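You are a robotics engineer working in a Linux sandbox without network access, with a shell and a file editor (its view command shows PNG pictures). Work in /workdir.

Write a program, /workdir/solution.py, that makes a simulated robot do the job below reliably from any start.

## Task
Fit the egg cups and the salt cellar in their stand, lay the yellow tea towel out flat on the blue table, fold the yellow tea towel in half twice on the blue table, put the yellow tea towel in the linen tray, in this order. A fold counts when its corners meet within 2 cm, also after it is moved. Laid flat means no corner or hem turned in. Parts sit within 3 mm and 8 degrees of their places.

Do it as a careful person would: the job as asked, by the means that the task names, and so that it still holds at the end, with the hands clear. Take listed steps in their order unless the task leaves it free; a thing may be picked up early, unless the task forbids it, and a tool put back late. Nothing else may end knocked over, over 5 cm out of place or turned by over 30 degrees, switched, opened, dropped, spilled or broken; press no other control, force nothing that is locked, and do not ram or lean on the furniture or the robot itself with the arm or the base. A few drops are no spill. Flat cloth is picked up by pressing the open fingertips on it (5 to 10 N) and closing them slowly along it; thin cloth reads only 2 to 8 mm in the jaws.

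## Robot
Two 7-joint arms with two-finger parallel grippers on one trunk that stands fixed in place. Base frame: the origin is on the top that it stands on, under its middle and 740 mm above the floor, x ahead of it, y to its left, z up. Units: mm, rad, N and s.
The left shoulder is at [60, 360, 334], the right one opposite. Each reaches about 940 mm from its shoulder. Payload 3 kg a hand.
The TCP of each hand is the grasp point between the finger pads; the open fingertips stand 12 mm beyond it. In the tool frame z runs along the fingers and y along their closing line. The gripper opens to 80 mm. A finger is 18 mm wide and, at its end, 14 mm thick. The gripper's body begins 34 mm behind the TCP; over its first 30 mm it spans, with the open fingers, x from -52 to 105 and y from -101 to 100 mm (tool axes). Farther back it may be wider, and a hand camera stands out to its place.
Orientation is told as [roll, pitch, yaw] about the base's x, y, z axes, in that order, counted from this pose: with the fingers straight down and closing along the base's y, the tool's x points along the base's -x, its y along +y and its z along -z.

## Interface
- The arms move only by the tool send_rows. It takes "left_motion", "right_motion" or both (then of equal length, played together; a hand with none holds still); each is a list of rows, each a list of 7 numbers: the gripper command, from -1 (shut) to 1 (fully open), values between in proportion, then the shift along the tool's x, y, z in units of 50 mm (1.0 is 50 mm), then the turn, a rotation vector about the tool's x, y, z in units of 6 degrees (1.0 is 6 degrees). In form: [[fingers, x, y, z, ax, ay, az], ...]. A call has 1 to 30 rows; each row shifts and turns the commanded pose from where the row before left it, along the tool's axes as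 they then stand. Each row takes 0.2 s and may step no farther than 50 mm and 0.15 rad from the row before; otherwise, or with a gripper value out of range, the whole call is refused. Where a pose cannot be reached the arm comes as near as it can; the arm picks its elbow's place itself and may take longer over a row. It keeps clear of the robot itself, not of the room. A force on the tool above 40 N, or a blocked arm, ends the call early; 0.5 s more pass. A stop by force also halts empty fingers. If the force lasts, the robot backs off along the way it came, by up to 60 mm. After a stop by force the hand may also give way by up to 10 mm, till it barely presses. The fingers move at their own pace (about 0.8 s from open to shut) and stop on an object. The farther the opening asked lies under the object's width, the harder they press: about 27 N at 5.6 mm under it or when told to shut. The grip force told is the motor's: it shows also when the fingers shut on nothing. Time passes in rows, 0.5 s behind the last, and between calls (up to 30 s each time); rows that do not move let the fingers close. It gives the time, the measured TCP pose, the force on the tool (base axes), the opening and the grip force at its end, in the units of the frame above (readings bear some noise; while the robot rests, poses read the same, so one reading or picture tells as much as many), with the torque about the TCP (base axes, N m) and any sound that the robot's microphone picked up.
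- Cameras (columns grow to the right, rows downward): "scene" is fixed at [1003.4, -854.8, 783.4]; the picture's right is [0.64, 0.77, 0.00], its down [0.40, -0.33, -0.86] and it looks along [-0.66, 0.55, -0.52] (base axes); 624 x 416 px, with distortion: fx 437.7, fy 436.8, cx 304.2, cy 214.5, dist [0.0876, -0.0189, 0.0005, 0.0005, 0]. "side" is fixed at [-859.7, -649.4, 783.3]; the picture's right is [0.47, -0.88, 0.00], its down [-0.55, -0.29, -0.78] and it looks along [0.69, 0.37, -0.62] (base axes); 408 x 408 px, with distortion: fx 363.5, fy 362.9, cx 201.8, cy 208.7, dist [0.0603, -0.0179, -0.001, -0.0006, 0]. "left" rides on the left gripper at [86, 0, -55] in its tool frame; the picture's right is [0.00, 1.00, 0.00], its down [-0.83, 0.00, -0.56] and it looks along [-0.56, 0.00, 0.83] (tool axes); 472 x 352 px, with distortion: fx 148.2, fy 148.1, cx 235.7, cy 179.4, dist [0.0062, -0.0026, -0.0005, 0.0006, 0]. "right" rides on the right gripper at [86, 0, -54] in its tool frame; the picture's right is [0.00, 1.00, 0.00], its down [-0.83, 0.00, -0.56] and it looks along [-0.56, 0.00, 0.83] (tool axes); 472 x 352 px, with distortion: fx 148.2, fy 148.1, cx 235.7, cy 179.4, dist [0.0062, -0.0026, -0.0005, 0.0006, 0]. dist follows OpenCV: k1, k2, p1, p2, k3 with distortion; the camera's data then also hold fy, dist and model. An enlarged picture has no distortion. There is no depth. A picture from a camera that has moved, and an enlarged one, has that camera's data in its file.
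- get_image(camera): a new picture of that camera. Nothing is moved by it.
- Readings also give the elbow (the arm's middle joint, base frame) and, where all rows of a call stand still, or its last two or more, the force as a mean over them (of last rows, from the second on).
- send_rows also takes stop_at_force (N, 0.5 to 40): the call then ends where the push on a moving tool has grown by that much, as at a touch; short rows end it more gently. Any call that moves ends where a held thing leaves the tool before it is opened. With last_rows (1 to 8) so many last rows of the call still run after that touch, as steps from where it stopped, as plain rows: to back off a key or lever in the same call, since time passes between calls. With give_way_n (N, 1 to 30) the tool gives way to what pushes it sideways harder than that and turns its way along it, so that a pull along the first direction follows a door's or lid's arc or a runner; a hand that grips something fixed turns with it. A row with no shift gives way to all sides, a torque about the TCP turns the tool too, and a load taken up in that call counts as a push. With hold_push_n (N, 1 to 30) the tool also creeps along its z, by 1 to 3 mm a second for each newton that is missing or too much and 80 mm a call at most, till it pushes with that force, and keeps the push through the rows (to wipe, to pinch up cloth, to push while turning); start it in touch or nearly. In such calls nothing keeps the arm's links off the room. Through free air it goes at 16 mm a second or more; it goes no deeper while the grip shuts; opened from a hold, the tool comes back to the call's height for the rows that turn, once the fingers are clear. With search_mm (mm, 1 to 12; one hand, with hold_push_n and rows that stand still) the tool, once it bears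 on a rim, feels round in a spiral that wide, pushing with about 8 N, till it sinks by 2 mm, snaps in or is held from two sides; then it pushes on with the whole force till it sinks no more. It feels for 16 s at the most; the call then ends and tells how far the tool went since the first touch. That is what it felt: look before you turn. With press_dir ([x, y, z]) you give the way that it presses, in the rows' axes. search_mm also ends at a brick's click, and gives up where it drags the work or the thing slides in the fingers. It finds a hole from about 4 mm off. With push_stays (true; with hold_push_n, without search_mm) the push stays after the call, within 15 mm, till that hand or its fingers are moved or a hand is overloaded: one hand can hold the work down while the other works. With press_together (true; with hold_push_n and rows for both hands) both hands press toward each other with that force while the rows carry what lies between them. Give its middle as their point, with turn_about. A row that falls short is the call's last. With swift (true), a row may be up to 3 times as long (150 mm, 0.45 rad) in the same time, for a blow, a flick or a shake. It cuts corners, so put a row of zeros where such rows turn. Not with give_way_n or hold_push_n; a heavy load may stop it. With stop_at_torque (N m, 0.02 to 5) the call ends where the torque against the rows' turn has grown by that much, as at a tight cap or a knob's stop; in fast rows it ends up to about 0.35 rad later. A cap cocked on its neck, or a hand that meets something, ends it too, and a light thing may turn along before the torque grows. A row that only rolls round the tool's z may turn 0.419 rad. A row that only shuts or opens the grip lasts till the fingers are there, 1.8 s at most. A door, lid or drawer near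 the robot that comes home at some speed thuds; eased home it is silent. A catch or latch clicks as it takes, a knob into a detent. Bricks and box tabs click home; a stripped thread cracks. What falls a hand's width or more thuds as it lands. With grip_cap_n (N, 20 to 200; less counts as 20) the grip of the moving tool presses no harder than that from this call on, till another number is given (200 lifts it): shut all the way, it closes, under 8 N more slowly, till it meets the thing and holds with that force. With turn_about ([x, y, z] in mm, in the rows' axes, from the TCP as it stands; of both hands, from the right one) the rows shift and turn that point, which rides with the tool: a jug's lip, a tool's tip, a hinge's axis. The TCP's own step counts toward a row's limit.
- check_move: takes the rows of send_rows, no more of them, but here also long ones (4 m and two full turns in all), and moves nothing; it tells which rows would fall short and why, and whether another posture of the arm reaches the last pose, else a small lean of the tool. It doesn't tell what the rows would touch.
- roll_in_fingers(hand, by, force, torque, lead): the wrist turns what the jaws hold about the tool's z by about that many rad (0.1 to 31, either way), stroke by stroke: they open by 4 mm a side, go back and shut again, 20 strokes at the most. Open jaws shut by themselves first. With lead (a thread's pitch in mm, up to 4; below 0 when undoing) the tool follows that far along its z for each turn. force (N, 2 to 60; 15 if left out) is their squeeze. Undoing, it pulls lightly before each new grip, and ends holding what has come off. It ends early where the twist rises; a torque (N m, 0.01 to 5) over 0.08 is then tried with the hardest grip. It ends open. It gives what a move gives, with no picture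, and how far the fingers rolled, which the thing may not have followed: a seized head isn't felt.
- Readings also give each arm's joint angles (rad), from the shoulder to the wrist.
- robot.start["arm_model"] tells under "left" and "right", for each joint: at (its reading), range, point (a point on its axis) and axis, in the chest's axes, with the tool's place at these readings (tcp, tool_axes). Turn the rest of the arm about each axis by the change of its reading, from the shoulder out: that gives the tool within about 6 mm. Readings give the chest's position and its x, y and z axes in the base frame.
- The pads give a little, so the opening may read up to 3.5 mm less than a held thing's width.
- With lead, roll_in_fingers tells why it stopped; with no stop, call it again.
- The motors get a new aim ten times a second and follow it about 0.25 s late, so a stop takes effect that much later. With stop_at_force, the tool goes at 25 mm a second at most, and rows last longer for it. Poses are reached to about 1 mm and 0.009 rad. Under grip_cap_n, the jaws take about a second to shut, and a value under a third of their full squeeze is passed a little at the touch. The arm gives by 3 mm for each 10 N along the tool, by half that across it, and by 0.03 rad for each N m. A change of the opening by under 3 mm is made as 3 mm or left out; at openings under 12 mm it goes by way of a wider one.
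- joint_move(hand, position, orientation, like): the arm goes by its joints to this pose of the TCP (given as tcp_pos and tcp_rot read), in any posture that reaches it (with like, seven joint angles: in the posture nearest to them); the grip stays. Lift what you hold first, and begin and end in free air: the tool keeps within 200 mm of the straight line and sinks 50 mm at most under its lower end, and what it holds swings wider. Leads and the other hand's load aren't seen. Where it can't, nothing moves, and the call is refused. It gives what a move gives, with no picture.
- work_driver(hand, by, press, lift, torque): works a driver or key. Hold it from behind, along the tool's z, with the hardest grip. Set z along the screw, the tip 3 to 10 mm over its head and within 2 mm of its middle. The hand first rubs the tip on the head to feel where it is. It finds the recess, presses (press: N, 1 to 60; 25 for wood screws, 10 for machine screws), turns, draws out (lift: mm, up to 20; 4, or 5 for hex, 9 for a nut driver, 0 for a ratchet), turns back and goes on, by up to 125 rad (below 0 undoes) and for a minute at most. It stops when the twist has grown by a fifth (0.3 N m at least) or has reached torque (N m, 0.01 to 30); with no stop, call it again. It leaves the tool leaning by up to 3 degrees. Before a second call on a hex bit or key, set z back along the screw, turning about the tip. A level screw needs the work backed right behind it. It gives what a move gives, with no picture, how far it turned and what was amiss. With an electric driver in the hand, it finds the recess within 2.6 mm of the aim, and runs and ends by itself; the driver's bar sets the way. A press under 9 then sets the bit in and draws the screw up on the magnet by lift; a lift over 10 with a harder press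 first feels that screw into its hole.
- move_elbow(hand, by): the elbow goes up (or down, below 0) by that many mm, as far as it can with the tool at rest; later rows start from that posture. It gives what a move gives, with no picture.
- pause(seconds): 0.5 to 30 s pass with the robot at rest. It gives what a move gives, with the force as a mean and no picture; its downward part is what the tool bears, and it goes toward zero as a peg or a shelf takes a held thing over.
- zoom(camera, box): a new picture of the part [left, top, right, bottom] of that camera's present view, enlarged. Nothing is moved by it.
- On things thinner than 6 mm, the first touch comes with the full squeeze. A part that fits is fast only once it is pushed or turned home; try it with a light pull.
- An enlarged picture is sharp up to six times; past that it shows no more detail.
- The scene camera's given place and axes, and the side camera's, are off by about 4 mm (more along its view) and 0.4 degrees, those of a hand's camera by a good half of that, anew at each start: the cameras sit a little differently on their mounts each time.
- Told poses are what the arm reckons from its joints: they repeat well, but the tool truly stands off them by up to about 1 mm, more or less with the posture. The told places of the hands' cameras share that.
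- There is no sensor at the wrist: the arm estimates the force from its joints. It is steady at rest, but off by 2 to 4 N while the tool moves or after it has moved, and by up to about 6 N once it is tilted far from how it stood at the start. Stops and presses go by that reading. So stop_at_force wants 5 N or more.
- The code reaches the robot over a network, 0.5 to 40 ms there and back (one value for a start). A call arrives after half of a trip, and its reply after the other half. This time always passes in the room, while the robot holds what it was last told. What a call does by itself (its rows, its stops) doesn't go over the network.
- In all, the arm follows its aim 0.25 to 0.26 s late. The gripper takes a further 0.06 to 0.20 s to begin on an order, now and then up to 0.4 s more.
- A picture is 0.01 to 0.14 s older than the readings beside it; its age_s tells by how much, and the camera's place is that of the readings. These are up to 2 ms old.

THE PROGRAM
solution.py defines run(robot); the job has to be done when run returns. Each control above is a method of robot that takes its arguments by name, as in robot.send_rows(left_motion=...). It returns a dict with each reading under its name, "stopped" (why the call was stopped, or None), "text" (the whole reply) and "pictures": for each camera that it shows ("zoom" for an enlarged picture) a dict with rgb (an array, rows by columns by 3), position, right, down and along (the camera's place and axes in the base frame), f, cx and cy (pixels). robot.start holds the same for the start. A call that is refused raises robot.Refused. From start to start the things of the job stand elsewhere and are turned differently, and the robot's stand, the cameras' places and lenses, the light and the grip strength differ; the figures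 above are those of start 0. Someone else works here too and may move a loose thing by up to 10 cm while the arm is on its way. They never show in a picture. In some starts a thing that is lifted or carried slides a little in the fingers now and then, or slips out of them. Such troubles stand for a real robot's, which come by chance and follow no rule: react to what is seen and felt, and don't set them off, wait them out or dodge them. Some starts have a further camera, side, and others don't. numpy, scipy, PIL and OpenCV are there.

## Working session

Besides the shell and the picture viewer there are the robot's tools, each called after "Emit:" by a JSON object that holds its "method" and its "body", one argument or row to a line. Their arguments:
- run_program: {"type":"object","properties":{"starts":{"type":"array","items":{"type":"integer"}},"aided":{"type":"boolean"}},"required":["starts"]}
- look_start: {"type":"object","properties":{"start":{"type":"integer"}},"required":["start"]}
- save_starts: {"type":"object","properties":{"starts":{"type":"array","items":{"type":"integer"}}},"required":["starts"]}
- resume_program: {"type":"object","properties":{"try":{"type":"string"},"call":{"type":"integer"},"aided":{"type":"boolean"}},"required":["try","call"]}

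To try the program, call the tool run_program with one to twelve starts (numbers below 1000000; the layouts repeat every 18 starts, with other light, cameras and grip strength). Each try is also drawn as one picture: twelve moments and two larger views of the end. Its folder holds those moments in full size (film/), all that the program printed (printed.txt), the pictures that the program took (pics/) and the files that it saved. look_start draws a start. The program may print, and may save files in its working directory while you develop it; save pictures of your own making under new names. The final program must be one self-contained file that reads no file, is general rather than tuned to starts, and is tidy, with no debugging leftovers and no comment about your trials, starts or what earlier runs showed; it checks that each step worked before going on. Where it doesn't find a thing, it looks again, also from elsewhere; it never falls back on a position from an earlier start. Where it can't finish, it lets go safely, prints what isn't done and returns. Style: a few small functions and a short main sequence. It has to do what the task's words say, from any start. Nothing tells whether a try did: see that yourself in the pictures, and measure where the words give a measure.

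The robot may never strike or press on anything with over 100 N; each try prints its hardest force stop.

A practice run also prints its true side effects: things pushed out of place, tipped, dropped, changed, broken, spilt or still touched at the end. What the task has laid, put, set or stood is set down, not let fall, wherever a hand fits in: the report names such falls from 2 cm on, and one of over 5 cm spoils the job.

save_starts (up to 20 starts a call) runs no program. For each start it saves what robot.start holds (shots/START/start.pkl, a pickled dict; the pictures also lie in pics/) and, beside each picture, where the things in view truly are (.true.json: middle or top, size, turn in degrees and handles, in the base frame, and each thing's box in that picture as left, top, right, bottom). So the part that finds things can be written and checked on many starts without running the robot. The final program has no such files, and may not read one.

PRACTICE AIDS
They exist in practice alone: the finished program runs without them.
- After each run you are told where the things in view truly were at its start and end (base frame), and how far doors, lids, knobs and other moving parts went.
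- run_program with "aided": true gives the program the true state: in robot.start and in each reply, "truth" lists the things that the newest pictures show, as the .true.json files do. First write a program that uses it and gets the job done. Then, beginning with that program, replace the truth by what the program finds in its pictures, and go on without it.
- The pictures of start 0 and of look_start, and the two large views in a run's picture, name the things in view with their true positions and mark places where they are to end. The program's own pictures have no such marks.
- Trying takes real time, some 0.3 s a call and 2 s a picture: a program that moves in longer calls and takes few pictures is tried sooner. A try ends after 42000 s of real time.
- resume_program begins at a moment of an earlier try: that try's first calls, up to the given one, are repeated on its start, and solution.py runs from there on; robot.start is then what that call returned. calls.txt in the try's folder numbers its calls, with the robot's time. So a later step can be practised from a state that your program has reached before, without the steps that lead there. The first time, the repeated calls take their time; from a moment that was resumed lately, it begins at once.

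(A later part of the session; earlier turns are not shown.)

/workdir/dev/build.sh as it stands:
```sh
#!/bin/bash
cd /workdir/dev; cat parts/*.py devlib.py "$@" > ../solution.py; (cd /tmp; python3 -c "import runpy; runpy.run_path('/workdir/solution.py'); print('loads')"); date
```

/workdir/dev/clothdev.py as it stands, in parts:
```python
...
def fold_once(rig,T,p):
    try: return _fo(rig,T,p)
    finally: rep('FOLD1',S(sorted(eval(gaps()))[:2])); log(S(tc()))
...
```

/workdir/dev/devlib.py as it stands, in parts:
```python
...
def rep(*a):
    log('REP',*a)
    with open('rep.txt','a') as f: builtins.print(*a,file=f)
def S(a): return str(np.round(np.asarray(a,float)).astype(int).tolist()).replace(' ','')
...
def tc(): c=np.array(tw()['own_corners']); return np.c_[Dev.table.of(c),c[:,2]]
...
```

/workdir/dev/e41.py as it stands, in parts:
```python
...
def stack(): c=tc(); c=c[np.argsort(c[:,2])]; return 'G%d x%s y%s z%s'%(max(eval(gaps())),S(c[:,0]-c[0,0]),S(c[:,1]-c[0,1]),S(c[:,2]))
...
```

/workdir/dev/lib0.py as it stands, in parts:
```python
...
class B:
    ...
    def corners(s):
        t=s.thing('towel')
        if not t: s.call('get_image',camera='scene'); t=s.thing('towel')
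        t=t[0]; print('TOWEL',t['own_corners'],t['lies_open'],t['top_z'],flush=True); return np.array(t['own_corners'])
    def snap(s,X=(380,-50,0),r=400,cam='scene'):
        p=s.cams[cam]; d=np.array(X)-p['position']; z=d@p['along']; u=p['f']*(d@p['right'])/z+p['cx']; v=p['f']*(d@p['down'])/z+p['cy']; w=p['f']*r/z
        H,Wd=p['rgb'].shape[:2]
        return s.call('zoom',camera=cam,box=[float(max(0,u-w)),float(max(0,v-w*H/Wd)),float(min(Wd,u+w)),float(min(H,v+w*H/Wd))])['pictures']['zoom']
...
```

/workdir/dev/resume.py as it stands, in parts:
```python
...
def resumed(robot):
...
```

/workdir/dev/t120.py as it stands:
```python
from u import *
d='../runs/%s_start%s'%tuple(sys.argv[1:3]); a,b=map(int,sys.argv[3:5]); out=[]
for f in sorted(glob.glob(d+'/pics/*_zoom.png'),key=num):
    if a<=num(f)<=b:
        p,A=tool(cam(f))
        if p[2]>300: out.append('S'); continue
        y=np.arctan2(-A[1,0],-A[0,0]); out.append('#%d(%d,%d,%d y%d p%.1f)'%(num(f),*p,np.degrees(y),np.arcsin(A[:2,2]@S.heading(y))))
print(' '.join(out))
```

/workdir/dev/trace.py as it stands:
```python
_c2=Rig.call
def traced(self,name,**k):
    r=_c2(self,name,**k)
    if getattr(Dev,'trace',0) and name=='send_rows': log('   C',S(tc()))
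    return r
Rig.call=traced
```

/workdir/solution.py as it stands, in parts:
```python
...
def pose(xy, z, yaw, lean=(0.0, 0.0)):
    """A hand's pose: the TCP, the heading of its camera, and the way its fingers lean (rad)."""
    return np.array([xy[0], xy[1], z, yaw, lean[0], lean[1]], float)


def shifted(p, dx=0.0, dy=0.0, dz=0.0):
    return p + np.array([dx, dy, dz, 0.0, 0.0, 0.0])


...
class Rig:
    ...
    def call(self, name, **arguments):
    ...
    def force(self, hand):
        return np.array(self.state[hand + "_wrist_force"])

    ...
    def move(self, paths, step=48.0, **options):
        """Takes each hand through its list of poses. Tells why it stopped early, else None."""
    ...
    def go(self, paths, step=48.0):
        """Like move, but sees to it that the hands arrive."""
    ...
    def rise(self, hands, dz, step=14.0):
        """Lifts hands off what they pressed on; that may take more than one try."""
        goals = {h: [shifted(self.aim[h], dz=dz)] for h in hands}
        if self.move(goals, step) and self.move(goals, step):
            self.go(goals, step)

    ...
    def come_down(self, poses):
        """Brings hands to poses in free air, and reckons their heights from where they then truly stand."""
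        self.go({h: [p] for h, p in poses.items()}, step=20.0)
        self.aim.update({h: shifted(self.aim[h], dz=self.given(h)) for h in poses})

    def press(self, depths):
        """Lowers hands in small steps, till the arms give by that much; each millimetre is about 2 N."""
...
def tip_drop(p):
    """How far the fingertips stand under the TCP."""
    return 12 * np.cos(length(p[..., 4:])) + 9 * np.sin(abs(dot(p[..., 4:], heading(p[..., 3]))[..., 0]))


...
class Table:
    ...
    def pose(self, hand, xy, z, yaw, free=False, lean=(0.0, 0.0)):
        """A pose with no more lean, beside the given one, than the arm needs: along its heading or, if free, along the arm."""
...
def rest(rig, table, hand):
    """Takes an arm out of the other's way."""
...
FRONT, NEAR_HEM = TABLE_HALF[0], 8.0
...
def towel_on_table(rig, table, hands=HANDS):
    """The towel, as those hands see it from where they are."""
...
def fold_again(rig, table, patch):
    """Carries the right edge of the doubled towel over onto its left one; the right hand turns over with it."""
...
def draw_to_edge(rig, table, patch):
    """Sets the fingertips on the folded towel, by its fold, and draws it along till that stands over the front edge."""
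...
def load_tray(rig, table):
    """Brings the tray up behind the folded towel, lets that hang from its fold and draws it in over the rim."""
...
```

```bash
cd /workdir/dev; ls -t e*.py | head -8; for f in $(ls -t e*.py | head -4); do echo "## $f"; cat $f; done; cat parts/d_table.py | head -80; awk 'NR>=255 && NR<=397' ../runs/097_start288/calls.txt | grep -n -E "zoom|joint" | awk '{printf "%s %s; ", $1, $4}'
```

```text
ed3.py
e42.py
ed2.py
ed1.py
e41.py
e54.py
e53.py
e52.py
## ed3.py
from sub import sub
sub('parts/f2_towel.py',
('''def trailing_area(rig, table):
    """How much of the towel the hands see lying on the table, well behind them."""
    patch = towel_in([look(rig, h) for h in HANDS], table)
    return patch.area * (patch.points[:, 0] < hold(rig, table)[0][0] - 85).mean()
''','''def trailing_area(rig, table, hand):
    """How much of the towel a hand sees lying on the table, well behind it."""
    with contextlib.suppress(Trouble):
        patch = towel_in([look(rig, hand)], table)
        return patch.area * (patch.points[:, 0] < table.of(rig.aim[hand])[0] - 85).mean()
    return 0.0
'''),
('if trailing_area(rig, table) < 3000:','if min(trailing_area(rig, table, h) for h in HANDS) < 2500:'))
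## e42.py
NOSIDE=(248,262,255,271); WRONG=(254,258,260,263,267)
watch('trailing_area',lambda r,*a: rep('trail',int(r)))
_cf=choose_flap
def choose_flap(rig,T):
    h=_cf(rig,T); Dev.flaps=getattr(Dev,'flaps',0)+1
    if START in WRONG and Dev.flaps==1 and rig.holds('right'): h=OTHER[h]; rep('WRONG')
    rep('flap',h[0]); return h
_run2=run
def run(robot):
    if START in NOSIDE: robot.start['pictures'].pop('side'); rep('noside',list(robot.start['pictures']))
    _run2(robot)
## ed2.py
from sub import sub
sub('parts/f2_towel.py',
('survey(rig, table, ["right"], MIDDLE + 200)','survey(rig, table, ["right"], FAR_LEFT)'),
('survey(rig, table, ["right"], 235.0)','survey(rig, table, ["right"], FAR_LEFT)'),
('(0.25, -1.0), 235.0, tail)','(0.25, -1.0), FAR_LEFT, tail)'),
('''FRONT, NEAR_HEM, MIDDLE, FLAPS_MIDDLE = TABLE_HALF[0], 8.0, 100.0, 90.0''','''FRONT, NEAR_HEM = TABLE_HALF[0], 8.0
MIDDLE, FLAPS_MIDDLE, FAR_LEFT = 100.0, 90.0, 235.0'''),
('190 - from_stand','175 - from_stand'),
('fresh = upper_flap(rig, table)','fresh = choose_flap(rig, table)'),
('< 6000:','< 3000:'))
sub('clothdev.py',('hold_corners upper_flap','hold_corners choose_flap'))
sub('m1.py',('upper_flap(rig,T)','choose_flap(rig,T)'))
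## ed1.py
from sub import sub
sub('parts/f2_towel.py',
('''    def farthest(self, way, sharpness=0.0, foot=None):
        """The end that lies farthest along a way, with a gain for being pointed; given an arm's foot, within its reach."""
        beyond = 0.0 if foot is None else np.maximum(10 * (self.edge[:, 0] > FRONT - 8), abs(length(self.edge - foot) - 470) - 280)
        return self.edge[np.argmax(self.edge @ unit(way) - sharpness * self.angles - 3 * beyond)]
''','''    def farthest(self, way, sharpness=0.0, costs=0.0):
        """The point of the edge that lies farthest along a way, with a gain for being pointed, and less its cost."""
        return self.edge[np.argmax(self.edge @ unit(way) - sharpness * self.angles - costs)]
'''),
('''(inside(grid, *table.tray, TRAY_HALF) < -5) &''','''(inside(grid, *table.tray, TRAY_HALF + (18, 5)) < 0) &'''),
('''def pinch_tip(rig, table, hand, patch, tip, depth, wish):''','''def on_bare_table(table, point):
    """The nearest point at which the fingers are clear of the front edge and of the tray."""
    return np.minimum(point, (FRONT - 12, table.tray[0][1] - TRAY_HALF[1] - 48))


def out_of_reach(table, hand, points):
    """By how much points are too near to an arm or too far from it, or too near to the stand or the front edge."""
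    from_foot, from_stand = [length(points - table.of(point)) for point in (SHOULDER[hand], table.stand[0])]
    return np.max([abs(from_foot - 470) - 280, 190 - from_stand, 10 * (points[:, 0] > FRONT - 8)], axis=0)


def pinch_tip(rig, table, hand, patch, tip, depth, wish):'''),
('''    point = np.minimum(tip + depth * inward, (FRONT - 12, table.tray[0][1] - TRAY_HALF[1] - 48))
''','''    point = on_bare_table(table, tip + depth * inward)
'''),
('''patch.farthest(way, 22.0, table.of(SHOULDER[hand]))''','''patch.farthest(way, 22.0, 3 * out_of_reach(table, hand, patch.edge))'''),
('''        spots = {h: (patch.tips[ends[h]] + along[h] * (beside + deeper) + inward[h] * (18 + deeper), inward[h]) for h in hands}
''','''        points = {h: patch.tips[ends[h]] + along[h] * (beside + deeper) + inward[h] * (18 + deeper) for h in hands}
        spots = {h: (on_bare_table(table, points[h]), inward[h]) for h in hands}
'''),
('''def upper_flap(rig, table):
    """The hand on whose side the upper of the two flaps lies: its checks run on where the two overlap."""
    patch = towel_in(fixed_views(rig, square(table.at((220, MIDDLE)), 230, 0)), table)
    tips = {h: patch.farthest(FLAP_WAYS[h], 22.0) for h in HANDS}
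    overlap = patch.checks((tips["left"] + tips["right"]) / 2 - [130, 0])
    return min(HANDS, key=lambda h: abs(patch.checks(tips[h] - [48, -14 * SIDE[h]]) - overlap))
''','''def upper_flap(patch):
    """The side of the upper of the two flaps: its checks run on where the two overlap, and it is seldom much shorter."""
    tips = {h: patch.farthest(FLAP_WAYS[h], 22.0) for h in HANDS}
    overlap = patch.checks((tips["left"] + tips["right"]) / 2 - [130, 0])
    lengths = {h: patch.points[SIDE[h] * (patch.points[:, 1] - FLAPS_MIDDLE) > 70, 0].max(initial=0) for h in HANDS}
    return min(HANDS, key=lambda h: abs(patch.checks(tips[h] - [48, -14 * SIDE[h]]) - overlap) - lengths[h] / 78)


def choose_flap(rig, table):
    """The hand that is to take its flap. If the arms hide the flaps, the right hand lets go to look at them."""
    field = lifted(table.at(lattice((130, FLAPS_MIDDLE - 110), (330, FLAPS_MIDDLE + 111), 10.0)))
    views = fixed_views(rig, square(table.at((220, MIDDLE)), 230, 0))
    if top_view(views, field)[1].mean() > 0.9:
        return upper_flap(towel_in(views, table))
    let_go(rig, table, ["right"])
    if upper_flap(survey(rig, table, ["right"], MIDDLE + 200)) == "right":
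        return "right"
    take_tip(rig, table, "right", (-0.2, -1.0), MIDDLE, toward=table.of(rig.aim["left"]))
    return "left"
'''),
('''(65, 60)], MIDDLE - 10)''','''(65, 60)], FLAPS_MIDDLE)'''),
('''FRONT, NEAR_HEM, MIDDLE = TABLE_HALF[0], 8.0, 100.0''','''FRONT, NEAR_HEM, MIDDLE, FLAPS_MIDDLE = TABLE_HALF[0], 8.0, 100.0, 90.0'''),
('''    lay(rig, table, span, [(0, 390), (-20, 355), (30, 318), (180, 195), (330, 72), (FRONT + 25, 32)])
''','''    lay(rig, table, span, [(0, 390), (-20, 355), (30, 318), (245, 142)])
    if trailing_area(rig, table) < 6000:
        raise Trouble("the towel hangs twisted")
    lay(rig, table, span, [(330, 72), (FRONT + 25, 32)])
'''),
('''def lay_out(rig, table):''','''def trailing_area(rig, table):
    """How much of the towel the hands see lying on the table, well behind them."""
    patch = towel_in([look(rig, h) for h in HANDS], table)
    return patch.area * (patch.points[:, 0] < hold(rig, table)[0][0] - 85).mean()


def lay_out(rig, table):'''),
)
sub('parts/f1_tray.py',
('''    for spot in (centre, (150.0, 380.0), (150.0, 150.0)):''','''    for spot, reach in ((centre, 170), ((150.0, 380.0), 240), ((150.0, 150.0), 240)):'''),
('''square(table.at(spot), 260, 15))''','''square(table.at(spot), 90 + reach, 15))'''),
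('''length(table.of(grid) - centre) < 170)''','''length(table.of(grid) - spot) < reach)'''))
sub('parts/e2_parts.py',
('''    def __init__(self, table, views, salt_seated):
        def off_tray(points):
            return inside(table.of(points), *table.tray, TRAY_HALF) < -20
''','''    def __init__(self, table, views, salt_seated):
        def on_table(points):
            return (inside(table.of(points), 0, 0, TABLE_HALF) > 5) & (inside(table.of(points), *table.tray, TRAY_HALF) < -20)
'''),
('''< count and off_tray(part.xy) and apart:''','''< count and (on_table(part.xy) or self.on_stand(part.xy)) and apart:'''),
('''STAND.find(views, lambda g, _: (inside(table.of(g), 0, 0, TABLE_HALF) > 40) & off_tray(g))
        grid = table.at(lattice((-260, -615), (370, 200), 2.0))
        parts = [Part(SALT, self.stand[0], HOLE_FLOOR)] if salt_seated else []
''','''STAND.find(views, lambda points, _: on_table(points))
        grid = table.at(lattice((-260, -625), (400, 200), 2.0))
        self.parts = parts = [Part(SALT, self.stand[0], HOLE_FLOOR)] if salt_seated and not self.lacks_salt(views) else []
'''),
('''        self.seated = [p for p in parts if p.floor == HOLE_FLOOR]
        self.fallen = [p for p in parts if p.lie is not None]
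        self.loose = [p for p in parts if p not in self.seated + self.fallen]
        self.whole = plain > 0.3 and len(parts) == 5
''','''        self.whole = plain > 0.3 and len(parts) == 5

    @property
    def seated(self):
        return [p for p in self.parts if p.floor == HOLE_FLOOR]

    @property
    def fallen(self):
        return [p for p in self.parts if p.lie is not None]

    @property
    def loose(self):
        return [p for p in self.parts if p.floor != HOLE_FLOOR and p.lie is None]

    def lacks_salt(self, views):
        scores = np.array([salt_score(view, lattice(self.stand[0] - 8, self.stand[0] + 9, 1.0), HOLE_FLOOR) for view in views])
        return np.isfinite(scores).any() and np.nanmax(scores) < -0.42
'''),
('''        return [p for p in self.seated + self.fallen + self.loose if p is not part]''','''        return [p for p in self.parts if p is not part]'''))
sub('parts/e3_fit.py',
('''                    return True
            self.shun(table)
''','''                    return True
                table.failed_poses.append(self.low)
            self.shun(table)
'''),
('''table.failed_takes[-6:]''','''table.failed_poses[-10:]'''),
('''table.failed_takes.append''','''table.failed_poses.append'''),
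('''setting.seated.append(Part''','''setting.parts.append(Part'''),
('''setting.loose.remove(part)''','''setting.parts.remove(part)'''),
('''        guesses = [p.lie for p in [part] + setting.lying(part.kind, views, lattice(part.xy - 39, part.xy + 40, 3.0)) if p.lie is not None]
''','''        grid = lattice(part.xy - 39, part.xy + 40, 1.5)
        for cup in setting.standing(CUP, views, grid):
            if part.kind is CUP and all(length(cup.xy - p.xy) > 25 for p in setting.others(part)):
                part.xy, part.floor, part.lie = cup.xy, cup.floor, None
                return False
        guesses = [p.lie for p in [part] + setting.lying(part.kind, views, grid[::2, ::2]) if p.lie is not None]
'''),
('''    seated = []
    for attempt in range(SURVEYS):
        try:
            setting = survey_parts(rig, table, attempt, any(p.kind is SALT for p in seated))
            seated = setting.seated
            if len(seated) == 5:
''','''    setting = None
    for attempt in range(SURVEYS):
        try:
            setting = survey_parts(rig, table, attempt, setting and any(p.kind is SALT for p in setting.seated))
            if len(setting.seated) == 5:
'''))
sub('parts/d_table.py',('self.failed_takes = []','self.failed_poses = []'))


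# ---------------------------------------------------------------- the table

TABLE_HALF = np.array([375.0, 625.0])
TRAY_HALF = np.array([162.5, 117.5])
TABLE = Box(TABLE_HALF, (-25.0, 0.0), False)
TRAY = Box(TRAY_HALF, (12.0, 30.0), True)
STAND = Box((66.0, 66.0), (0.0, 16.0), True)


def tip_drop(p):
    """How far the fingertips stand under the TCP."""
    return 12 * np.cos(length(p[..., 4:])) + 9 * np.sin(abs(dot(p[..., 4:], heading(p[..., 3]))[..., 0]))


def strain(hand, poses):
    """By how much poses leave the arm too folded, too stretched, or with its elbow far behind the shoulder."""
    along = axes_of(poses)[..., 2]
    flange = poses[..., :3] - HAND * along - SHOULDER[hand]
    wrist = flange - WRIST * unit(flange - dot(flange, along) * along)
    span = length(wrist)
    bend = np.arccos(np.clip((span ** 2 + 327 ** 2 - 393 ** 2) / (654 * span), -1, 1))
    elbow = 327 * np.cos(np.arctan2(wrist[..., 2], length(wrist[..., :2])) + bend)
    return np.maximum(0, np.maximum(236 - span, span - 675)) + np.maximum(0, -110 - elbow)


class Table:
    """The blue table, with a frame of its own: x toward its front edge, y along it to the left."""

    def __init__(self, centre, angle):
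        self.centre, self.angle = np.asarray(centre, float), angle
        self.obstacles = MAST_BALLS
        self.tray = self.stand = None
        self.eased = np.zeros(2)
        self.shunned = {h: [] for h in HANDS}
        self.failed_poses = []

    @property
    def axes(self):
        return np.array([heading(self.angle), across(heading(self.angle))])

    def set_front(self, left, right):
        """Moves the frame a little, so that the front edge goes through two of its points."""
        middle, way = self.at((left + right) / 2), (left - right) @ self.axes
        self.angle = angle_of(-across(way))
        self.centre = middle - np.array([TABLE_HALF[0], (left[1] + right[1]) / 2]) @ self.axes

    def at(self, xy):
        return self.centre + np.asarray(xy, float) @ self.axes

    def of(self, point):
        return (np.asarray(point, float)[..., :2] - self.centre) @ self.axes.T

    def pose(self, hand, xy, z, yaw, free=False, lean=(0.0, 0.0)):
        """A pose with no more lean, beside the given one, than the arm needs: along its heading or, if free, along the arm."""
        xy = self.at(xy)
        yaw = wrist_yaw(hand, xy, yaw + self.angle)
        leans = np.arange(-0.62 - min(z, 200) / 500, 0.36 + min(z, 400) / 450, 0.02).round(2)
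        leans = np.r_[0.0, leans]
        poses = np.tile(pose(xy, z, yaw), (len(leans), 1))
        poses[:, 4:] = leans[:, None] * heading(bearing(hand, xy) if free else yaw) + np.asarray(lean) @ self.axes
        crowding = np.maximum(0, 8 - gap(hand_balls(poses[:, :3], axes_of(poses)), self.obstacles))
        return poses[np.argmin(strain(hand, poses) + 3 * crowding + 10 * abs(leans))]

    def pair(self, centre, span, z, turn=0.0):
        """Poses of the hands face to face: side by side, or after a quarter turn with the left one nearer."""
        way = heading(np.pi / 2 + turn) * span / 2
        poses = {h: self.pose(h, centre + SIDE[h] * way, z, turn - SIDE[h] * np.pi / 2, z > 100 or centre[0] > 300) for h in HANDS}
        return {h: p if span > 260 or p[4:].any() else np.r_[p[:4], 0.08 * heading(p[3])] for h, p in poses.items()}


def find_table(rig):
    """The table, on which both arms stand, and the tray on it."""
    views = [View(picture, rig.state, name if name in HANDS else None) for name, picture in rig.robot.start["pictures"].items()]
    centre, angle, _ = TABLE.find(views, lambda grid, angle: np.minimum(
        *[inside(SHOULDER[h][:2], grid, angle, TABLE_HALF) for h in HANDS]) > 20)
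    table = Table(centre, angle)
    centre, angle, _ = TRAY.find(views, lambda grid, _: inside(table.of(grid), 0, 0, TABLE_HALF) > 100)
    table.tray = table.of(centre), wrap(angle - table.angle, 0, np.pi)
1:255 zoom; 2:256 zoom; 4:258 zoom; 5:259 zoom; 15:269 zoom; 16:270 zoom; 37:291 zoom; 38:292 zoom; 39:293 joint_move; 52:306 joint_move; 65:319 joint_move; 69:323 joint_move; 70:324 zoom; 71:325 zoom; 83:337 joint_move; 84:338 joint_move; 85:339 zoom; 86:340 joint_move; 94:348 joint_move; 95:349 zoom; 97:351 joint_move; 99:353 zoom; 100:354 zoom; 101:355 joint_move; 102:356 joint_move; 114:368 joint_move; 127:381 joint_move; 128:382 joint_move; 129:383 joint_move; 130:384 zoom; 131:385 joint_move; 132:386 zoom; 133:387 joint_move; 140:394 joint_move; 141:395 zoom; 142:396 joint_move; 143:397 zoom; 
```

```bash
cd /workdir/dev; python3 t120.py 097 288 245 335; cat e54.py e53.py | head -60; grep -n "def fixed_views" -A12 parts/*.py; grep -n "def look" -A16 parts/c_vision.py; cat t119.py; grep -h "FLAT" ../runs/08[6-9]_start*/rep.txt ../runs/09[0-5]_start*/rep.txt | awk '{print $2,$4}' | tr '\n' ';'
```

```text
#247(354,-77,298 y44 p0.0) #280(659,223,299 y-135 p0.0) #281(353,-78,299 y44 p0.0) #290(655,229,299 y-135 p0.0) #291(348,-72,299 y44 p0.0) #292(655,229,299 y-135 p0.0) #293(348,-72,299 y44 p0.0) #295(655,229,299 y-45 p0.0) #296(348,-73,299 y134 p0.0) #298(654,229,299 y-135 p0.0) #299(349,-73,299 y44 p0.0) #310(653,229,299 y-135 p-0.0) #311(349,-73,299 y44 p0.0) #333(547,123,299 y-135 p-0.0) #334(313,-108,299 y44 p0.0)
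def trial(rig,T,name,xy,yaw,opening,depth,lean=(0,0),R=4.0,N=4,h='left',zig=False,n=14):
    p=T.pose(h,xy,15,yaw,lean=lean); p[2]=tip_drop(p)+4.2
    rig.opening[h]=opening
    rig.go({h:[T.pose(h,xy,50,yaw)]})
    rig.go({h:[shifted(p,dz=12)]},step=20.0)
    out=[]
    for i in range(2 if opening==0 else 1):
        rig.move({h:[p]},step=6.0)
        off=rig.measured(h)[2]-p[2]
        k=np.arange(n+5); c=R*heading(2*np.pi*k/N)
        if zig: c=c[:,:1]*heading(p[3])
        c[0]=0;c[-1]=0
        z=-(2.1+depth)*np.interp(k,(0,3,n+2,n+4),(0,1,1,0))
        d=np.diff(np.c_[c,z],axis=0)
        w=np.interp(k[1:],(4,n-2,n-1),(opening,min(opening,12),0))
        rows=np.c_[w/40-1,d@axes_of(p)/50,0*d].tolist()
        why=rig.call('send_rows',**{h+'_motion':rows})['stopped']; rig.opening[h]=0.0
        if why: rig.aim[h]=rig.measured(h)
        out.append('off %.1f z%.1f w%.1f/%.1f %s'%(off,rig.measured(h)[2]-p[2],rig.width(h),rig.state[h+'_grip_force'],'!'+why.split(' at ')[1][:3]+'r'+why.split('row ')[1][:2] if why and 'limit' in why else why or ''))
    rep(name,'d',depth,'R',R,'N',N,'L%.2f'%length(p[4:]),*out)
    rig.rise([h],30)
    if opening: rep('held',rig.width(h),rig.state[h+'_grip_force']); rig.grip([h],40.0)
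def drag(rig,T,a,b,h='left'):
    rig.opening[h]=0.0
    rig.go({h:[T.pose(h,a,100,-np.pi/2)]}); rig.go({h:[T.pose(h,a,30,-np.pi/2)]},20.0); rig.move({h:[T.pose(h,a,16.5,-np.pi/2)]},5.0); rig.press([h],2.0)
    p=T.pose(h,b,rig.aim[h][2],-np.pi/2); p[2]+=tip_drop(p)-12; rig.move({h:[p]},8.0); rep('dragged z',rig.measured(h)[2]); rig.rise([h],40); rig.call('get_image',camera='scene'); rep(S(tc()))
@guarded
def run(robot):
    rig,T=resumed(robot); H=-np.pi/2
    rest(rig,T,'right')
    L=eval(open('/workdir/dev/var.txt').read())
    for a,k in L:
        try: (drag if len(a)==2 else trial)(rig,T,*a,**k)
        except Trouble as e: rep(a[0],e)
parts/c_vision.py:69:def fixed_views(rig, points):
parts/c_vision.py-70-    """Pictures by the cameras that are fixed in the room, enlarged to the given points."""
parts/c_vision.py-71-    views = []
parts/c_vision.py-72-    for camera in set(rig.robot.start["pictures"]) - set(HANDS):
parts/c_vision.py-73-        lens = View(rig.robot.start["pictures"][camera], rig.state)
parts/c_vision.py-74-        views.append(zoomed(rig, camera, lens.pixels(points), lens.size))
parts/c_vision.py-75-    return views
parts/c_vision.py-76-
parts/c_vision.py-77-
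parts/c_vision.py-78-def inside(points, centre, angle, half):
parts/c_vision.py-79-    """How far points lie inside a rectangle."""
parts/c_vision.py-80-    return (half - abs(turned(points - centre, -angle))).min(-1)
parts/c_vision.py-81-
59:def look(rig, hand, points=None):
60-    """A picture by a hand's camera: whole, or enlarged to the given points."""
61-    if points is None:
62-        return View(rig.call("get_image", camera=hand)["pictures"][hand], rig.state, hand)
63-    lens, tool = rig.robot.start["pictures"][hand], rig.measured(hand)
64-    local = ((points - tool[:3]) @ axes_of(tool) - CAMERA_PLACE) @ CAMERA_AXES.T
65-    pixels = local[:, :2] / np.maximum(local[:, 2:], 1.0) * lens["f"] + [lens["cx"], lens["cy"]]
66-    return zoomed(rig, hand, pixels, np.array(lens["rgb"].shape[1::-1]))
67-
68-
69-def fixed_views(rig, points):
70-    """Pictures by the cameras that are fixed in the room, enlarged to the given points."""
71-    views = []
72-    for camera in set(rig.robot.start["pictures"]) - set(HANDS):
73-        lens = View(rig.robot.start["pictures"][camera], rig.state)
74-        views.append(zoomed(rig, camera, lens.pixels(points), lens.size))
75-    return views
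from u import *
for d in sorted(glob.glob('../runs/09[67]_start*')):
    s=int(d.split('start')[1]); T=S.Table(*frame(s)); T.tray=(S.TRAY_ASIDE[:2],0.); T.stand=(T.at((250,-400)),0.); out=[]
    for f in sorted(glob.glob(d+'/pics/*_left.png'),key=num):
        if not num(f): continue
        g=glob.glob(d+'/pics/%03d_right.png'%(num(f)+1)); o=[]
        for x in [f]+g:
            q=T.of(tool(cam(x))[0])
            try: p=S.towel_in([view(x)],T); o.append('%d/%d'%(p.area*(p.points[:,0]<q[0]-85).mean()/1000,q[0]-np.percentile(p.points[:,0],1)))
            except S.Trouble: o.append('-')
        out.append('#%d '%num(f)+' '.join(o))
    print(s,' | '.join(out))
z[15,1,7,10] tip[5,2,5,7];z[8,1,7,4] tip[4,2,6,6];z[12,1,1,8] tip[5,4,5,5];z[7,11,8,15] tip[7,2,5,2];z[14,1,1,2] tip[6,6,7,6];z[18,4,1,18] tip[6,4,4,7];z[11,1,14,7] tip[4,5,4,3];z[17,13,5,11] tip[6,6,5,5];z[20,4,1,17] tip[5,3,7,7];z[5,11,4,1] tip[2,7,3,5];z[16,1,7,13] tip[4,4,3,7];z[16,1,1,16] tip[7,5,3,6];z[14,1,11,14] tip[5,4,2,6];z[9,1,6,1] tip[6,5,5,5];z[1,1,13,7] tip[6,6,6,4];z[8,6,10,1] tip[4,5,7,3];z[1,1,1,3] tip[4,5,6,4];z[1,1,1,4] tip[3,4,4,3];z[3,14,1,5] tip[3,4,5,6];z[1,1,6,4] tip[2,5,2,3];z[1,1,1,1] tip[4,7,3,7];z[1,1,4,6] tip[0,5,4,7];z[1,1,1,3] tip[2,6,6,4];z[11,1,1,1] tip[4,7,3,2];z[10,1,1,1] tip[4,7,4,1];z[1,1,1,6] tip[5,4,7,2];z[10,8,1,4] tip[5,3,2,3];z[1,1,1,1] tip[0,6,4,5];z[16,1,1,4] tip[7,3,5,2];z[6,3,3,7] tip[4,6,6,4];z[1,1,1,1] tip[4,7,6,3];z[1,7,1,6] tip[4,5,3,2];z[12,13,1,5] tip[7,5,7,2];z[12,13,1,5] tip[6,5,7,2];z[1,7,5,2] tip[4,7,5,1];z[1,1,1,1] tip[4,3,4,4];z[1,1,1,1] tip[1,1,4,5];z[1,6,6,8] tip[6,3,2,2];z[1,15,1,1] tip[5,3,4,1];z[8,1,1,2] tip[5,7,5,4];z[1,7,1,1] tip[4,4,6,4];z[1,1,1,5] tip[4,6,4,2];z[1,9,1,1] tip[5,2,4,2];z[1,5,1,3] tip[6,6,2,2];z[1,1,6,1] tip[3,6,7,2];z[5,1,9,9] tip[1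,5,2,6];z[1,11,1,1] tip[1,6,5,7];z[1,2,1,1] tip[3,3,5,5];z[1,1,1,1] tip[4,5,5,6];z[8,1,1,15] tip[7,5,3,2];z[8,1,1,15] tip[6,4,4,1];z[1,1,1,16] tip[4,7,6,4];z[1,3,11,1] tip[3,6,4,4];z[3,1,5,1] tip[3,5,2,6];z[1,2,1,6] tip[1,5,6,5];z[4,1,1,7] tip[5,4,7,2];
```

```bash
cd /workdir/dev; grep -n "def resumed" -A12 *.py | head -60; grep -h "^DR" ../runs/09[35]_start*/rep.txt; grep -h -B1 "REP DR" ../runs/09[35]_start*/log.txt | head -5; cat parts/c_vision.py | sed -n 1,60p; cat parts/e1_reach.py
```

```text
resume.py:5:def resumed(robot):
resume.py-6-    rig=Rig(robot); L=START%18
resume.py-7-    T=Dev.table=Table((210,-100),0) if L in(2,4,6,8,11,13,16,17) else Table((290,134),-np.pi/4) if L in(0,5,7,15) else Table((290,205),-np.pi/4)
resume.py-8-    P=robot.start.setdefault('pictures',{})
resume.py-9-    for c in('scene','left','right'):
resume.py-10-        if c not in P: P[c]=rig.call('get_image',camera=c)['pictures'][c]
resume.py-11-    r=true_tray(T) if 'linen tray inside' in Dev.truth else TRAY_ASIDE; T.tray=(r[:2],r[2]); T.stand=true_stand(); rig.opening={h:0. if rig.state[h+'_grip_force']>5 else rig.width(h) for h in HANDS}
resume.py-12-    return rig,T
DR G14 x[0,2,-3,-7] y[0,-4,-3,-10] z[1,2,6,7] [[133,167],[163,-10]]
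DR G13 x[0,-1,4,2] y[0,10,12,9] z[1,2,4,6] [[121,163],[151,-11]]
DR G11 x[0,-1,6,4] y[0,9,8,3] z[1,4,4,11] [[130,163],[160,-10]]
DR G15 x[0,2,-4,1] y[0,-5,-8,-4] z[1,11,12,13] [[128,192],[162,17]]
DR G9 x[0,5,3,0] y[0,-1,-1,-7] z[1,2,4,7] [[110,174],[144,-2]]
DR G12 x[0,3,1,1] y[0,-6,-4,-8] z[1,4,4,10] [[133,171],[162,-5]]
DR G12 x[0,4,2,1] y[0,-6,1,-9] z[1,2,8,9] [[133,171],[160,-5]]
DR G5 x[0,1,1,1] y[0,-3,2,-2] z[-2,0,1,3] [[142,177],[163,3]]
DR G12 x[0,-1,3,1] y[0,7,11,5] z[1,2,4,6] [[124,188],[139,9]]
DR G12 x[0,-1,1,2] y[0,3,1,-5] z[1,2,3,11] [[124,159],[160,-12]]
DR G15 x[0,-2,11,6] y[0,11,2,4] z[1,4,4,13] [[136,168],[161,-6]]
DR G19 x[0,9,0,13] y[0,-4,4,-8] z[1,2,3,9] [[125,158],[158,-17]]
DR G10 x[0,1,5,1] y[0,10,4,6] z[1,1,3,8] [[130,165],[160,-8]]
DR G13 x[0,2,5,11] y[0,-1,-2,-6] z[2,3,5,6] [[124,165],[158,-17]]
DR G12 x[0,0,6,6] y[0,7,4,-1] z[0,1,1,7] [[141,195],[162,22]]
DR G14 x[0,3,8,7] y[0,-7,3,-11] z[-1,2,4,5] [[143,185],[164,15]]
DR G13 x[0,0,5,4] y[0,-3,-7,-11] z[1,3,4,6] [[128,190],[161,16]]
DR G18 x[0,1,-1,1] y[0,6,13,12] z[1,2,2,14] [[137,182],[160,-1]]
DR G13 x[0,6,1,11] y[0,1,5,-4] z[3,5,6,8] [[135,168],[162,-4]]
DR G13 x[0,11,0,8] y[0,-1,6,-1] z[1,1,3,8] [[136,175],[163,-2]]
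DR G15 x[0,4,4,3] y[0,1,-6,-10] z[-4,-4,-4,7] [[143,181],[163,6]]
REP sv#453 A0.24 [180,238,185,219] m3
REP DR G14 x[0,2,-3,-7] y[0,-4,-3,-10] z[1,2,6,7] [[133,167],[163,-10]]
--
REP sv#339 A0.24 [176,249,177,231] m5
REP DR G13 x[0,-1,4,2] y[0,10,12,9] z[1,2,4,6] [[121,163],[151,-11]]


# ---------------------------------------------------------------- pictures

CAMERA_PLACE = np.array([86.0, 0.0, -55.0])
CAMERA_AXES = np.array([[0.0, 1.0, 0.0], [-0.83, 0.0, -0.56], [-0.56, 0.0, 0.83]])


class View:
    """A picture, as brightness, warmth (red over blue) and yellowness (green over the two), all logarithmic."""

    def __init__(self, picture, state, hand=None):
        self.position = np.array(picture["position"], float)
        self.axes = np.array([picture[key] for key in ("right", "down", "along")], float)
        self.matrix = np.array([picture["f"], picture.get("fy", picture["f"]), picture["cx"], picture["cy"]])
        self.dist = np.array(picture.get("dist", np.zeros(5)), float)
        red, green, blue = np.moveaxis(np.log(picture["rgb"] + np.float32(6)), -1, 0)
        self.colour = np.dstack([(red + green + blue) / 3, red - blue, 2 * green - red - blue]).astype(np.float32)
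        self.size = np.array(red.shape[::-1])
        self.nearness = self.hiding(state, hand)

    def pixels(self, points):
        local = (np.asarray(points, float) - self.position) @ self.axes.T
        flat = local[..., :2] / np.maximum(local[..., 2:], 1e-3)
        r2 = np.minimum(dot(flat, flat), 6.0)
        return flat * (1 + self.dist[0] * r2 + self.dist[1] * r2 ** 2) * self.matrix[:2] + self.matrix[2:]

    def hiding(self, state, hand):
        """For each pixel, one over the distance of the arm or the mast that it shows."""
        balls = [arm_balls(h, state[h + "_joint angles"])[:-len(HAND_BALLS) - 2 if h == hand else None] for h in HANDS]
        balls = np.vstack(balls + [MAST_BALLS] + [foot_balls(h) for h in HANDS])
        grid = np.dstack(np.meshgrid(*[np.arange(0, n, 4.0) + 1.5 for n in self.size]))
        rays = unit(lifted((grid - self.matrix[2:]) / self.matrix[:2], 1.0) @ self.axes)
        way = balls[:, :3] - self.position
        hits = rays @ way.T > np.sqrt(np.maximum(length(way) ** 2 - balls[:, 3] ** 2, 1.0))
        nearness = (hits / np.maximum(length(way) - balls[:, 3] / 2, 1.0)).max(-1)
        if hand:
            x, y, z = np.moveaxis(rays @ Rotation.from_euler("xyz", state[hand + "_tcp_rot"]).as_matrix() @ DOWN, -1, 0)
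            nearness[(-x > 1.05 * z) & (abs(y) < -0.8 * x) | (-x > 2.0 * z)] = 1.0
        return cv2.resize(nearness.astype(np.float32), tuple(self.size), interpolation=cv2.INTER_LINEAR)

    def sample(self, points):
        """The colours at a grid of points, and which of them can be seen."""
        at = np.clip(self.pixels(points), -9, 9999).astype(np.float32).reshape(len(points), -1, 2)
        colour = cv2.remap(self.colour, at, None, cv2.INTER_LINEAR, borderMode=cv2.BORDER_REPLICATE)
        nearness = cv2.remap(self.nearness, at, None, cv2.INTER_LINEAR, borderValue=1.0).reshape(points.shape[:-1])
        return colour.reshape(points.shape), nearness * length(points - self.position) < 1


def zoomed(rig, camera, pixels, size):
    """A picture that is enlarged to those pixels of a camera's view."""
    pixels = np.clip(pixels, 0, size)
    half = np.clip(size * max(np.ptp(pixels, axis=0) / size) / 2 + size / 100, size / 12, size / 2)
    middle = np.clip((pixels.min(0) + pixels.max(0)) / 2, half, size - half)
    picture = rig.call("zoom", camera=camera, box=np.r_[middle - half, middle + half].round().tolist())["pictures"]["zoom"]
    return View(picture, rig.state, camera if camera in HANDS else None)


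def look(rig, hand, points=None):
    """A picture by a hand's camera: whole, or enlarged to the given points."""


# ---------------------------------------------------------------- finding ways for an arm

YAWS = np.radians(np.arange(0, 360, 15.0))
RESTS = {"left": ((130.0, 380.0), 400.0, -np.pi / 2), "right": ((-30.0, -850.0), 460.0, -2.0)}


def joints_of(rig, hand):
    return np.array(rig.state[hand + "_joint angles"])


def awkwardness(joints):
    """A cost for postures that are twisted or near the ends of the joints' ranges."""
    room = np.minimum(joints - JOINT_LOW, JOINT_HIGH - joints)
    return 4 * abs(joints[..., 2]) + 2 * abs(joints[..., 4]) + 300 * (np.maximum(0, 0.3 - room) ** 2).sum(-1)


class Space:
    """The room that one arm has, with the other one in a given posture and with things on the table."""

    def __init__(self, table, hand, other_joints, things=()):
        self.table, self.hand = table, hand
        self.feet = np.vstack([foot_balls(h) for h in HANDS] + [(*SHOULDER[h][:2], 60.0, 98.0) for h in HANDS])
        other = arm_balls(OTHER[hand], other_joints) + [0, 0, 0, 26]
        self.fixed = np.vstack([table.obstacles, other, *things])

    def clearance(self, joints, floor=0.0):
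        """How near the arm comes, in these postures, to anything; the walls behind the table included."""
        balls = arm_balls(self.hand, joints)
        walls = ((TABLE_HALF + [80, 35] - self.table.of(balls) * [-1, 1]).min(-1) - balls[..., 3])[..., 2:].min(-1)
        top = (balls[..., :-4, 2] - balls[..., :-4, 3]).min(-1) - floor
        return np.min([gap(balls[..., 2:, :], self.fixed), gap(balls[..., 9:, :], self.feet), walls, top,
                       gap(balls[..., 11:, :], balls[..., :4, :])], axis=0)

    def best_postures(self, ways, margin=24.0):
        """For each list of poses: the best posture for the first, from which the others can follow, and its cost."""
        last_joint = np.linspace(JOINT_LOW[6] + 0.1, JOINT_HIGH[6] - 0.1, max(56, 1500 // len(ways)))
        joints = postures(self.hand, ways, last_joint).swapaxes(1, 2)
        able = ((joints > JOINT_LOW + 0.05) & (joints < JOINT_HIGH - 0.05)).all((2, 3)) & (abs(joints[..., 2]) < 1.2).all(2)
        costs = np.full(able.shape, np.inf)
        crowding = 58 * np.maximum(0, 1 - self.clearance(joints[able]) / margin) ** 2
        failures = np.exp(-3 * length(joints[able][:, :1] - np.reshape(self.table.shunned[self.hand], (-1, 7))) ** 2).sum(-1)
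        costs[able] = (awkwardness(joints[able]) + crowding).max(-1) + 60 * failures
        return joints[np.arange(len(ways)), costs.argmin(-1), 0], costs.min(-1)

    def over(self, xy, z, yaw):
        """A posture with the hand pointing down over a point of the table's frame, and its cost."""
        joints, costs = self.best_postures(np.array([[pose(self.table.at(xy), z, y)] for y in YAWS]))
        best = np.argmin(costs + 8 * abs(wrap(YAWS - yaw - self.table.angle)))
        return joints[best], costs[best]

    def way(self, start, goal, attempt=0):
        """Postures that lead from one to another with the hand high, pointing down and clear of everything; or None."""
        ends = np.array([start, goal])
        (places, tools, _), rooms = links(self.hand, ends), self.clearance(ends, 45.0)
        tilt = max(-0.5, tools[:, 2, 2].max() + 0.06)

        def free(first, second, count=14):
            joints = np.linspace(first, second, count)
            tcp, axes, _ = links(self.hand, joints)
            wanted = np.minimum(22, (rooms - 4 + length(tcp[..., None, :] - places) / 8).min(-1))
            high = tcp[..., 2] > np.minimum(155, (places[:, 2] - 6 + length(tcp[..., None, :] - places) / 12).min(-1))
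            return ((self.clearance(joints, 45.0) > wanted) & (axes[..., 2, 2] < tilt) & high).all(0)

        if not attempt and free(start, goal, 30):
            return [goal]
        way = grow_way(start, goal, free)
        return way and shortened(way, free)


def grow_way(start, goal, free):
    """A list of postures from one to another, by legs that are free: two trees of them grow till they meet."""
    trees = [[start]], [[goal]]
    for spread in np.linspace(0.4, 2.0, 14):
        for tree in trees:
            aims = start + (goal - start) * RANDOM.uniform(-0.1, 1.1, (240, 1))
            aims += RANDOM.normal(size=aims.shape) * [1, 1, 0.6, 1, 0.6, 1, 1] * RANDOM.uniform(0.2, spread, (240, 1))
            tips = np.array([way[-1] for way in tree])
            roots = length(aims[:, None] - tips).argmin(1)
            steps = unit(aims - tips[roots]) * RANDOM.uniform(0.2, 1.0, (240, 1))
            vias = np.clip(tips[roots] + steps, JOINT_LOW + 0.1, JOINT_HIGH - 0.1)
            tree += [tree[k] + [via] for k, via, able in zip(roots, vias, free(tips[roots], vias, 8)) if able]
        first, second = [np.array([way[-1] for way in tree]) for tree in trees]
        mates = length(first[:, None] - second).argmin(1)
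        close = np.argsort(length(first - second[mates]))[:120]
        ways = [trees[0][k] + trees[1][mates[k]][::-1] for k in close[free(first[close], second[mates[close]], 20)]]
        if ways:
            return min(ways, key=lambda way: length(np.diff(way, axis=0)).sum())
    return None


def shortened(way, free):
    """A way without its start, and without the postures that can be left out; one between its ends stays."""
    way, kept = np.array(way), [0]
    while kept[-1] < len(way) - 1:
        later = np.arange(kept[-1] + 1, len(way) - (kept == [0] and len(way) > 2))
        kept.append(later[free(way[kept[-1]], way[later], 30)].max(initial=later[0]))
    return list(way[kept[1:]])


def present_space(rig, table, hand):
    return Space(table, hand, joints_of(rig, OTHER[hand]))


def step_to(rig, hand, joints, splits=2):
    """Takes an arm to a posture by its joints, in several legs if need be. Tells whether it got there."""
    tcp, axes, _ = links(hand, joints)
    angles = Rotation.from_matrix(axes @ DOWN).as_euler("xyz")
    try:
        reply = rig.call("joint_move", hand=hand, position=tcp.tolist(), orientation=angles.tolist(), like=joints.tolist())
    except Trouble:
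        halfway = (joints_of(rig, hand) + joints) / 2
        return splits > 0 and step_to(rig, hand, halfway, splits - 1) and step_to(rig, hand, joints, splits - 1)
    rig.aim[hand], rig.last_posture[hand] = rig.measured(hand, bearing(hand, tcp) - 0.785 * SIDE[hand]), joints
    return length(rig.aim[hand][:3] - tcp) < 10


def withdraw(rig, hand, poses):
    """Takes a hand back up through poses or, if its arm is blocked, by the joints to the posture that it came from."""
    try:
        rig.go({hand: poses}, step=24.0)
    except Trouble:
        if not step_to(rig, hand, rig.last_posture[hand]):
            raise


def travel(rig, table, hand, goal):
    """Takes an arm to a posture. Tells whether there was a way."""
    for attempt in range(3):
        way = present_space(rig, table, hand).way(joints_of(rig, hand), goal, attempt)
        if way and all(step_to(rig, hand, joints) for joints in way):
            return True
    return False


def hover(rig, table, hand, xy, z, yaw):
    """Takes a hand, pointing down, over a point of the table's frame. Tells whether there was room for it."""
    joints, cost = present_space(rig, table, hand).over(xy, z, yaw)
    return cost < 20 and travel(rig, table, hand, joints)


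def straighten(rig, table, hands=HANDS):
    """Brings arms whose elbows have wandered back into their best postures."""
    rig.raise_elbows(hands)
    for h in hands:
        if abs(joints_of(rig, h)[2]) > 0.3:
            joints, costs = present_space(rig, table, h).best_postures(rig.aim[h][None, None])
            if costs[0] < 60 and (not rig.holds(h) or length(joints[0] - joints_of(rig, h)) < 1.6):
                travel(rig, table, h, joints[0])


def rest_posture(table, hand):
    return Space(table, hand, np.zeros(7)).over(*RESTS[hand])[0]


def rest(rig, table, hand):
    """Takes an arm out of the other's way."""
    goal = rest_posture(table, hand)
    if rig.aim[hand][2] < 90:
        rig.move({hand: [shifted(rig.aim[hand], dz=110 - rig.aim[hand][2])]}, step=24.0)
    for _ in range(3):
        if length(joints_of(rig, hand) - goal) < 0.2 or travel(rig, table, hand, goal):
            return
        rig.move({hand: [shifted(rig.aim[hand], *(-40 * axes_of(rig.aim[hand])[:, 2]))]})
    raise Trouble(f"the {hand} arm finds no way to its rest")


def pitched(xy, z, yaw, pitch):
    return pose(xy, z, yaw, pitch * heading(yaw))
```

```bash
cd /workdir/dev; cp -r parts parts_097; cat resume.py | head -4; cat > e60.py <<'E'
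def see(rig,T,tag):
    c=tc(); rep(tag,stack(),S(c.mean(0))); snap(rig,tag,c.mean(0)[:2]-[20,50*(1 if tag[0]!='L' else -1)],5,110)
def bend(rig,T,h='left',gapx=16,z=-14,opening=26.,dy=36):
    c=tc(); y=c[:,1].mean()-dy; rig.opening[h]=opening
    rig.go({h:[T.pose(h,(FRONT+gapx,y),120,0.0)]}); rig.go({h:[T.pose(h,(FRONT+gapx,y),45,0.0)]},25.)
    rig.move({h:[T.pose(h,(FRONT+gapx,y),z,0.0)]},8.); see(rig,T,'bent')
    rig.go({h:[T.pose(h,(FRONT+60,y),z+10,0.0),T.pose(h,(FRONT+50,y),130,0.0)]},15.); see(rig,T,'after')
def pat(rig,T,way,h='left',floor=4.,opening=0.,depth=1.5,wait=0,yaw=0.0,tag='pat'):
    c=tc(); p=c[:,:2].mean(0)+way; rig.opening[h]=opening
    low=T.pose(h,p,15,yaw); low[2]=tip_drop(low)+floor+3.5
    rig.go({h:[T.pose(h,p,120,yaw)]}); rig.come_down({h:shifted(low,dz=25)}); rig.move({h:[low]},6.); rig.press({h:depth})
    if wait: rig.call('pause',seconds=wait)
    rep('down',stack(),S(rig.force(h))); rig.rise([h],100); see(rig,T,tag)
@guarded
def run(robot):
    rig,T=resumed(robot); exec(open('/workdir/dev/var.py').read(),globals(),dict(rig=rig,T=T))
E
cat > var.py <<'E'
p=towel_on_table(rig,T); rep('flat',S(tc()),S(p.corners),S(p.curls)); snap(rig,'flat',p.corners[2]-[60,0],0,130)
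p=fold_once(rig,T,p); snap(rig,'f1',p.corners[2]+[0,60],0,130)
p=fold_again(rig,T,p); see(rig,T,'F2')
draw_to_edge(rig,T,p); rest(rig,T,'right'); see(rig,T,'drawn')
bend(rig,T); bend(rig,T,dy=95)
load_tray(rig,T); rest(rig,T,'right'); see(rig,T,'LD')
pat(rig,T,(-30,16),floor=9,opening=20.,yaw=-np.pi/2,tag='Lpat')
pat(rig,T,(-30,16),floor=9,opening=20.,yaw=-np.pi/2,tag='Lpat2',wait=20)
E
python3 - <<'E'
s=open('/workdir/dev/e60.py').read()
open('/workdir/dev/mk60.sh','w').write('''#!/bin/bash
cd /workdir/dev; python3 -c "
s=open('e60.py').read().split('@guarded')[0]
open('/tmp/e61.py','w').write(s+'@guarded\\ndef run(robot):\\n    rig,T=resumed(robot)\\n'+''.join('    '+l for l in open('var.py')))"
./build.sh cupdev.py clothdev.py trace.py resume.py /tmp/e61.py
''')
E
chmod +x mk60.sh; ./mk60.sh; tail -12 ../solution.py
```

```text
def variant():
    try:
        f='/workdir/dev/var.txt'; v=open(f).read().split('\n'); open(f,'w').write('\n'.join(v[1:])); rep('VAR',v[0]); return eval('dict(%s)'%v[0])
    except Exception as e: rep('novar',repr(e)); return {}
loads
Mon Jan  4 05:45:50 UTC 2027
    rep('down',stack(),S(rig.force(h))); rig.rise([h],100); see(rig,T,tag)
@guarded
def run(robot):
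    rig,T=resumed(robot)
    p=towel_on_table(rig,T); rep('flat',S(tc()),S(p.corners),S(p.curls)); snap(rig,'flat',p.corners[2]-[60,0],0,130)
    p=fold_once(rig,T,p); snap(rig,'f1',p.corners[2]+[0,60],0,130)
    p=fold_again(rig,T,p); see(rig,T,'F2')
    draw_to_edge(rig,T,p); rest(rig,T,'right'); see(rig,T,'drawn')
    bend(rig,T); bend(rig,T,dy=95)
    load_tray(rig,T); rest(rig,T,'right'); see(rig,T,'LD')
    pat(rig,T,(-30,16),floor=9,opening=20.,yaw=-np.pi/2,tag='Lpat')
    pat(rig,T,(-30,16),floor=9,opening=20.,yaw=-np.pi/2,tag='Lpat2',wait=20)
```

```bash
cd /workdir/dev; sed -i 's/^p=towel_on_table(rig,T);/p=survey_laid(rig,T);/' var.py; ./mk60.sh
```

```text
loads
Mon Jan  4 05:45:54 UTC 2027
```

Emit:
{"method": "resume_program", "body": {
  "try": "097_start288",
  "call": 270,
  "aided": true
}}

```text
start 288: the program ran to its end; ended at 406 s after 8 calls; force stops 0; side effects: none; picture: runs/098_start288/film.png
truly, at the start (base frame, mm): egg cup stand middle [225.0, -326.0, 8.0], turned -30.0 degrees; banded egg cup middle [159.0, -10.0, 26.0], turned -59.0 degrees; banded egg cup middle [192.0, -157.0, 26.0], turned -21.0 degrees; banded egg cup middle [43.0, -106.0, 26.0], turned 57.0 degrees; banded egg cup middle [66.0, -198.0, 26.0], turned 20.0 degrees; blue salt cellar middle [386.0, -87.0, 35.0], turned 143.0 degrees; yellow tea towel middle [-385.0, -485.0, 20.0], its own corners [[-231.0, -452.0, 1.0], [-343.0, -502.0, 1.0], [-403.0, -473.0, 42.0], [-399.0, -640.0, 1.0]], 25% lying open; blue table top [290.0, 134.0, 0.0], turned -135.0 degrees; linen tray inside top [587.0, 361.0, 5.0], turned -141.0 degrees
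truly, at the end (base frame, mm): egg cup stand middle [265.0, -325.0, 8.0], turned -30.0 degrees; banded egg cup middle [319.0, -311.0, 34.0], turned 1.0 degrees; banded egg cup middle [210.0, -341.0, 34.0], turned 54.0 degrees; banded egg cup middle [279.0, -380.0, 34.0], turned 117.0 degrees; banded egg cup middle [251.0, -271.0, 34.0], turned -9.0 degrees; blue salt cellar middle [265.0, -325.0, 43.0], turned 98.0 degrees; yellow tea towel middle [535.0, 287.0, 11.0], its own corners [[507.0, 135.0, 1.0], [444.0, 149.0, 1.0], [759.0, 209.0, 13.0], [498.0, 353.0, 1.0]], 26% lying open; blue table top [290.0, 134.0, 0.0], turned -135.0 degrees; linen tray inside top [788.0, 375.0, 5.0], turned -135.0 degrees; linen tray middle [788.0, 375.0, 15.0], turned 45.0 degrees
```

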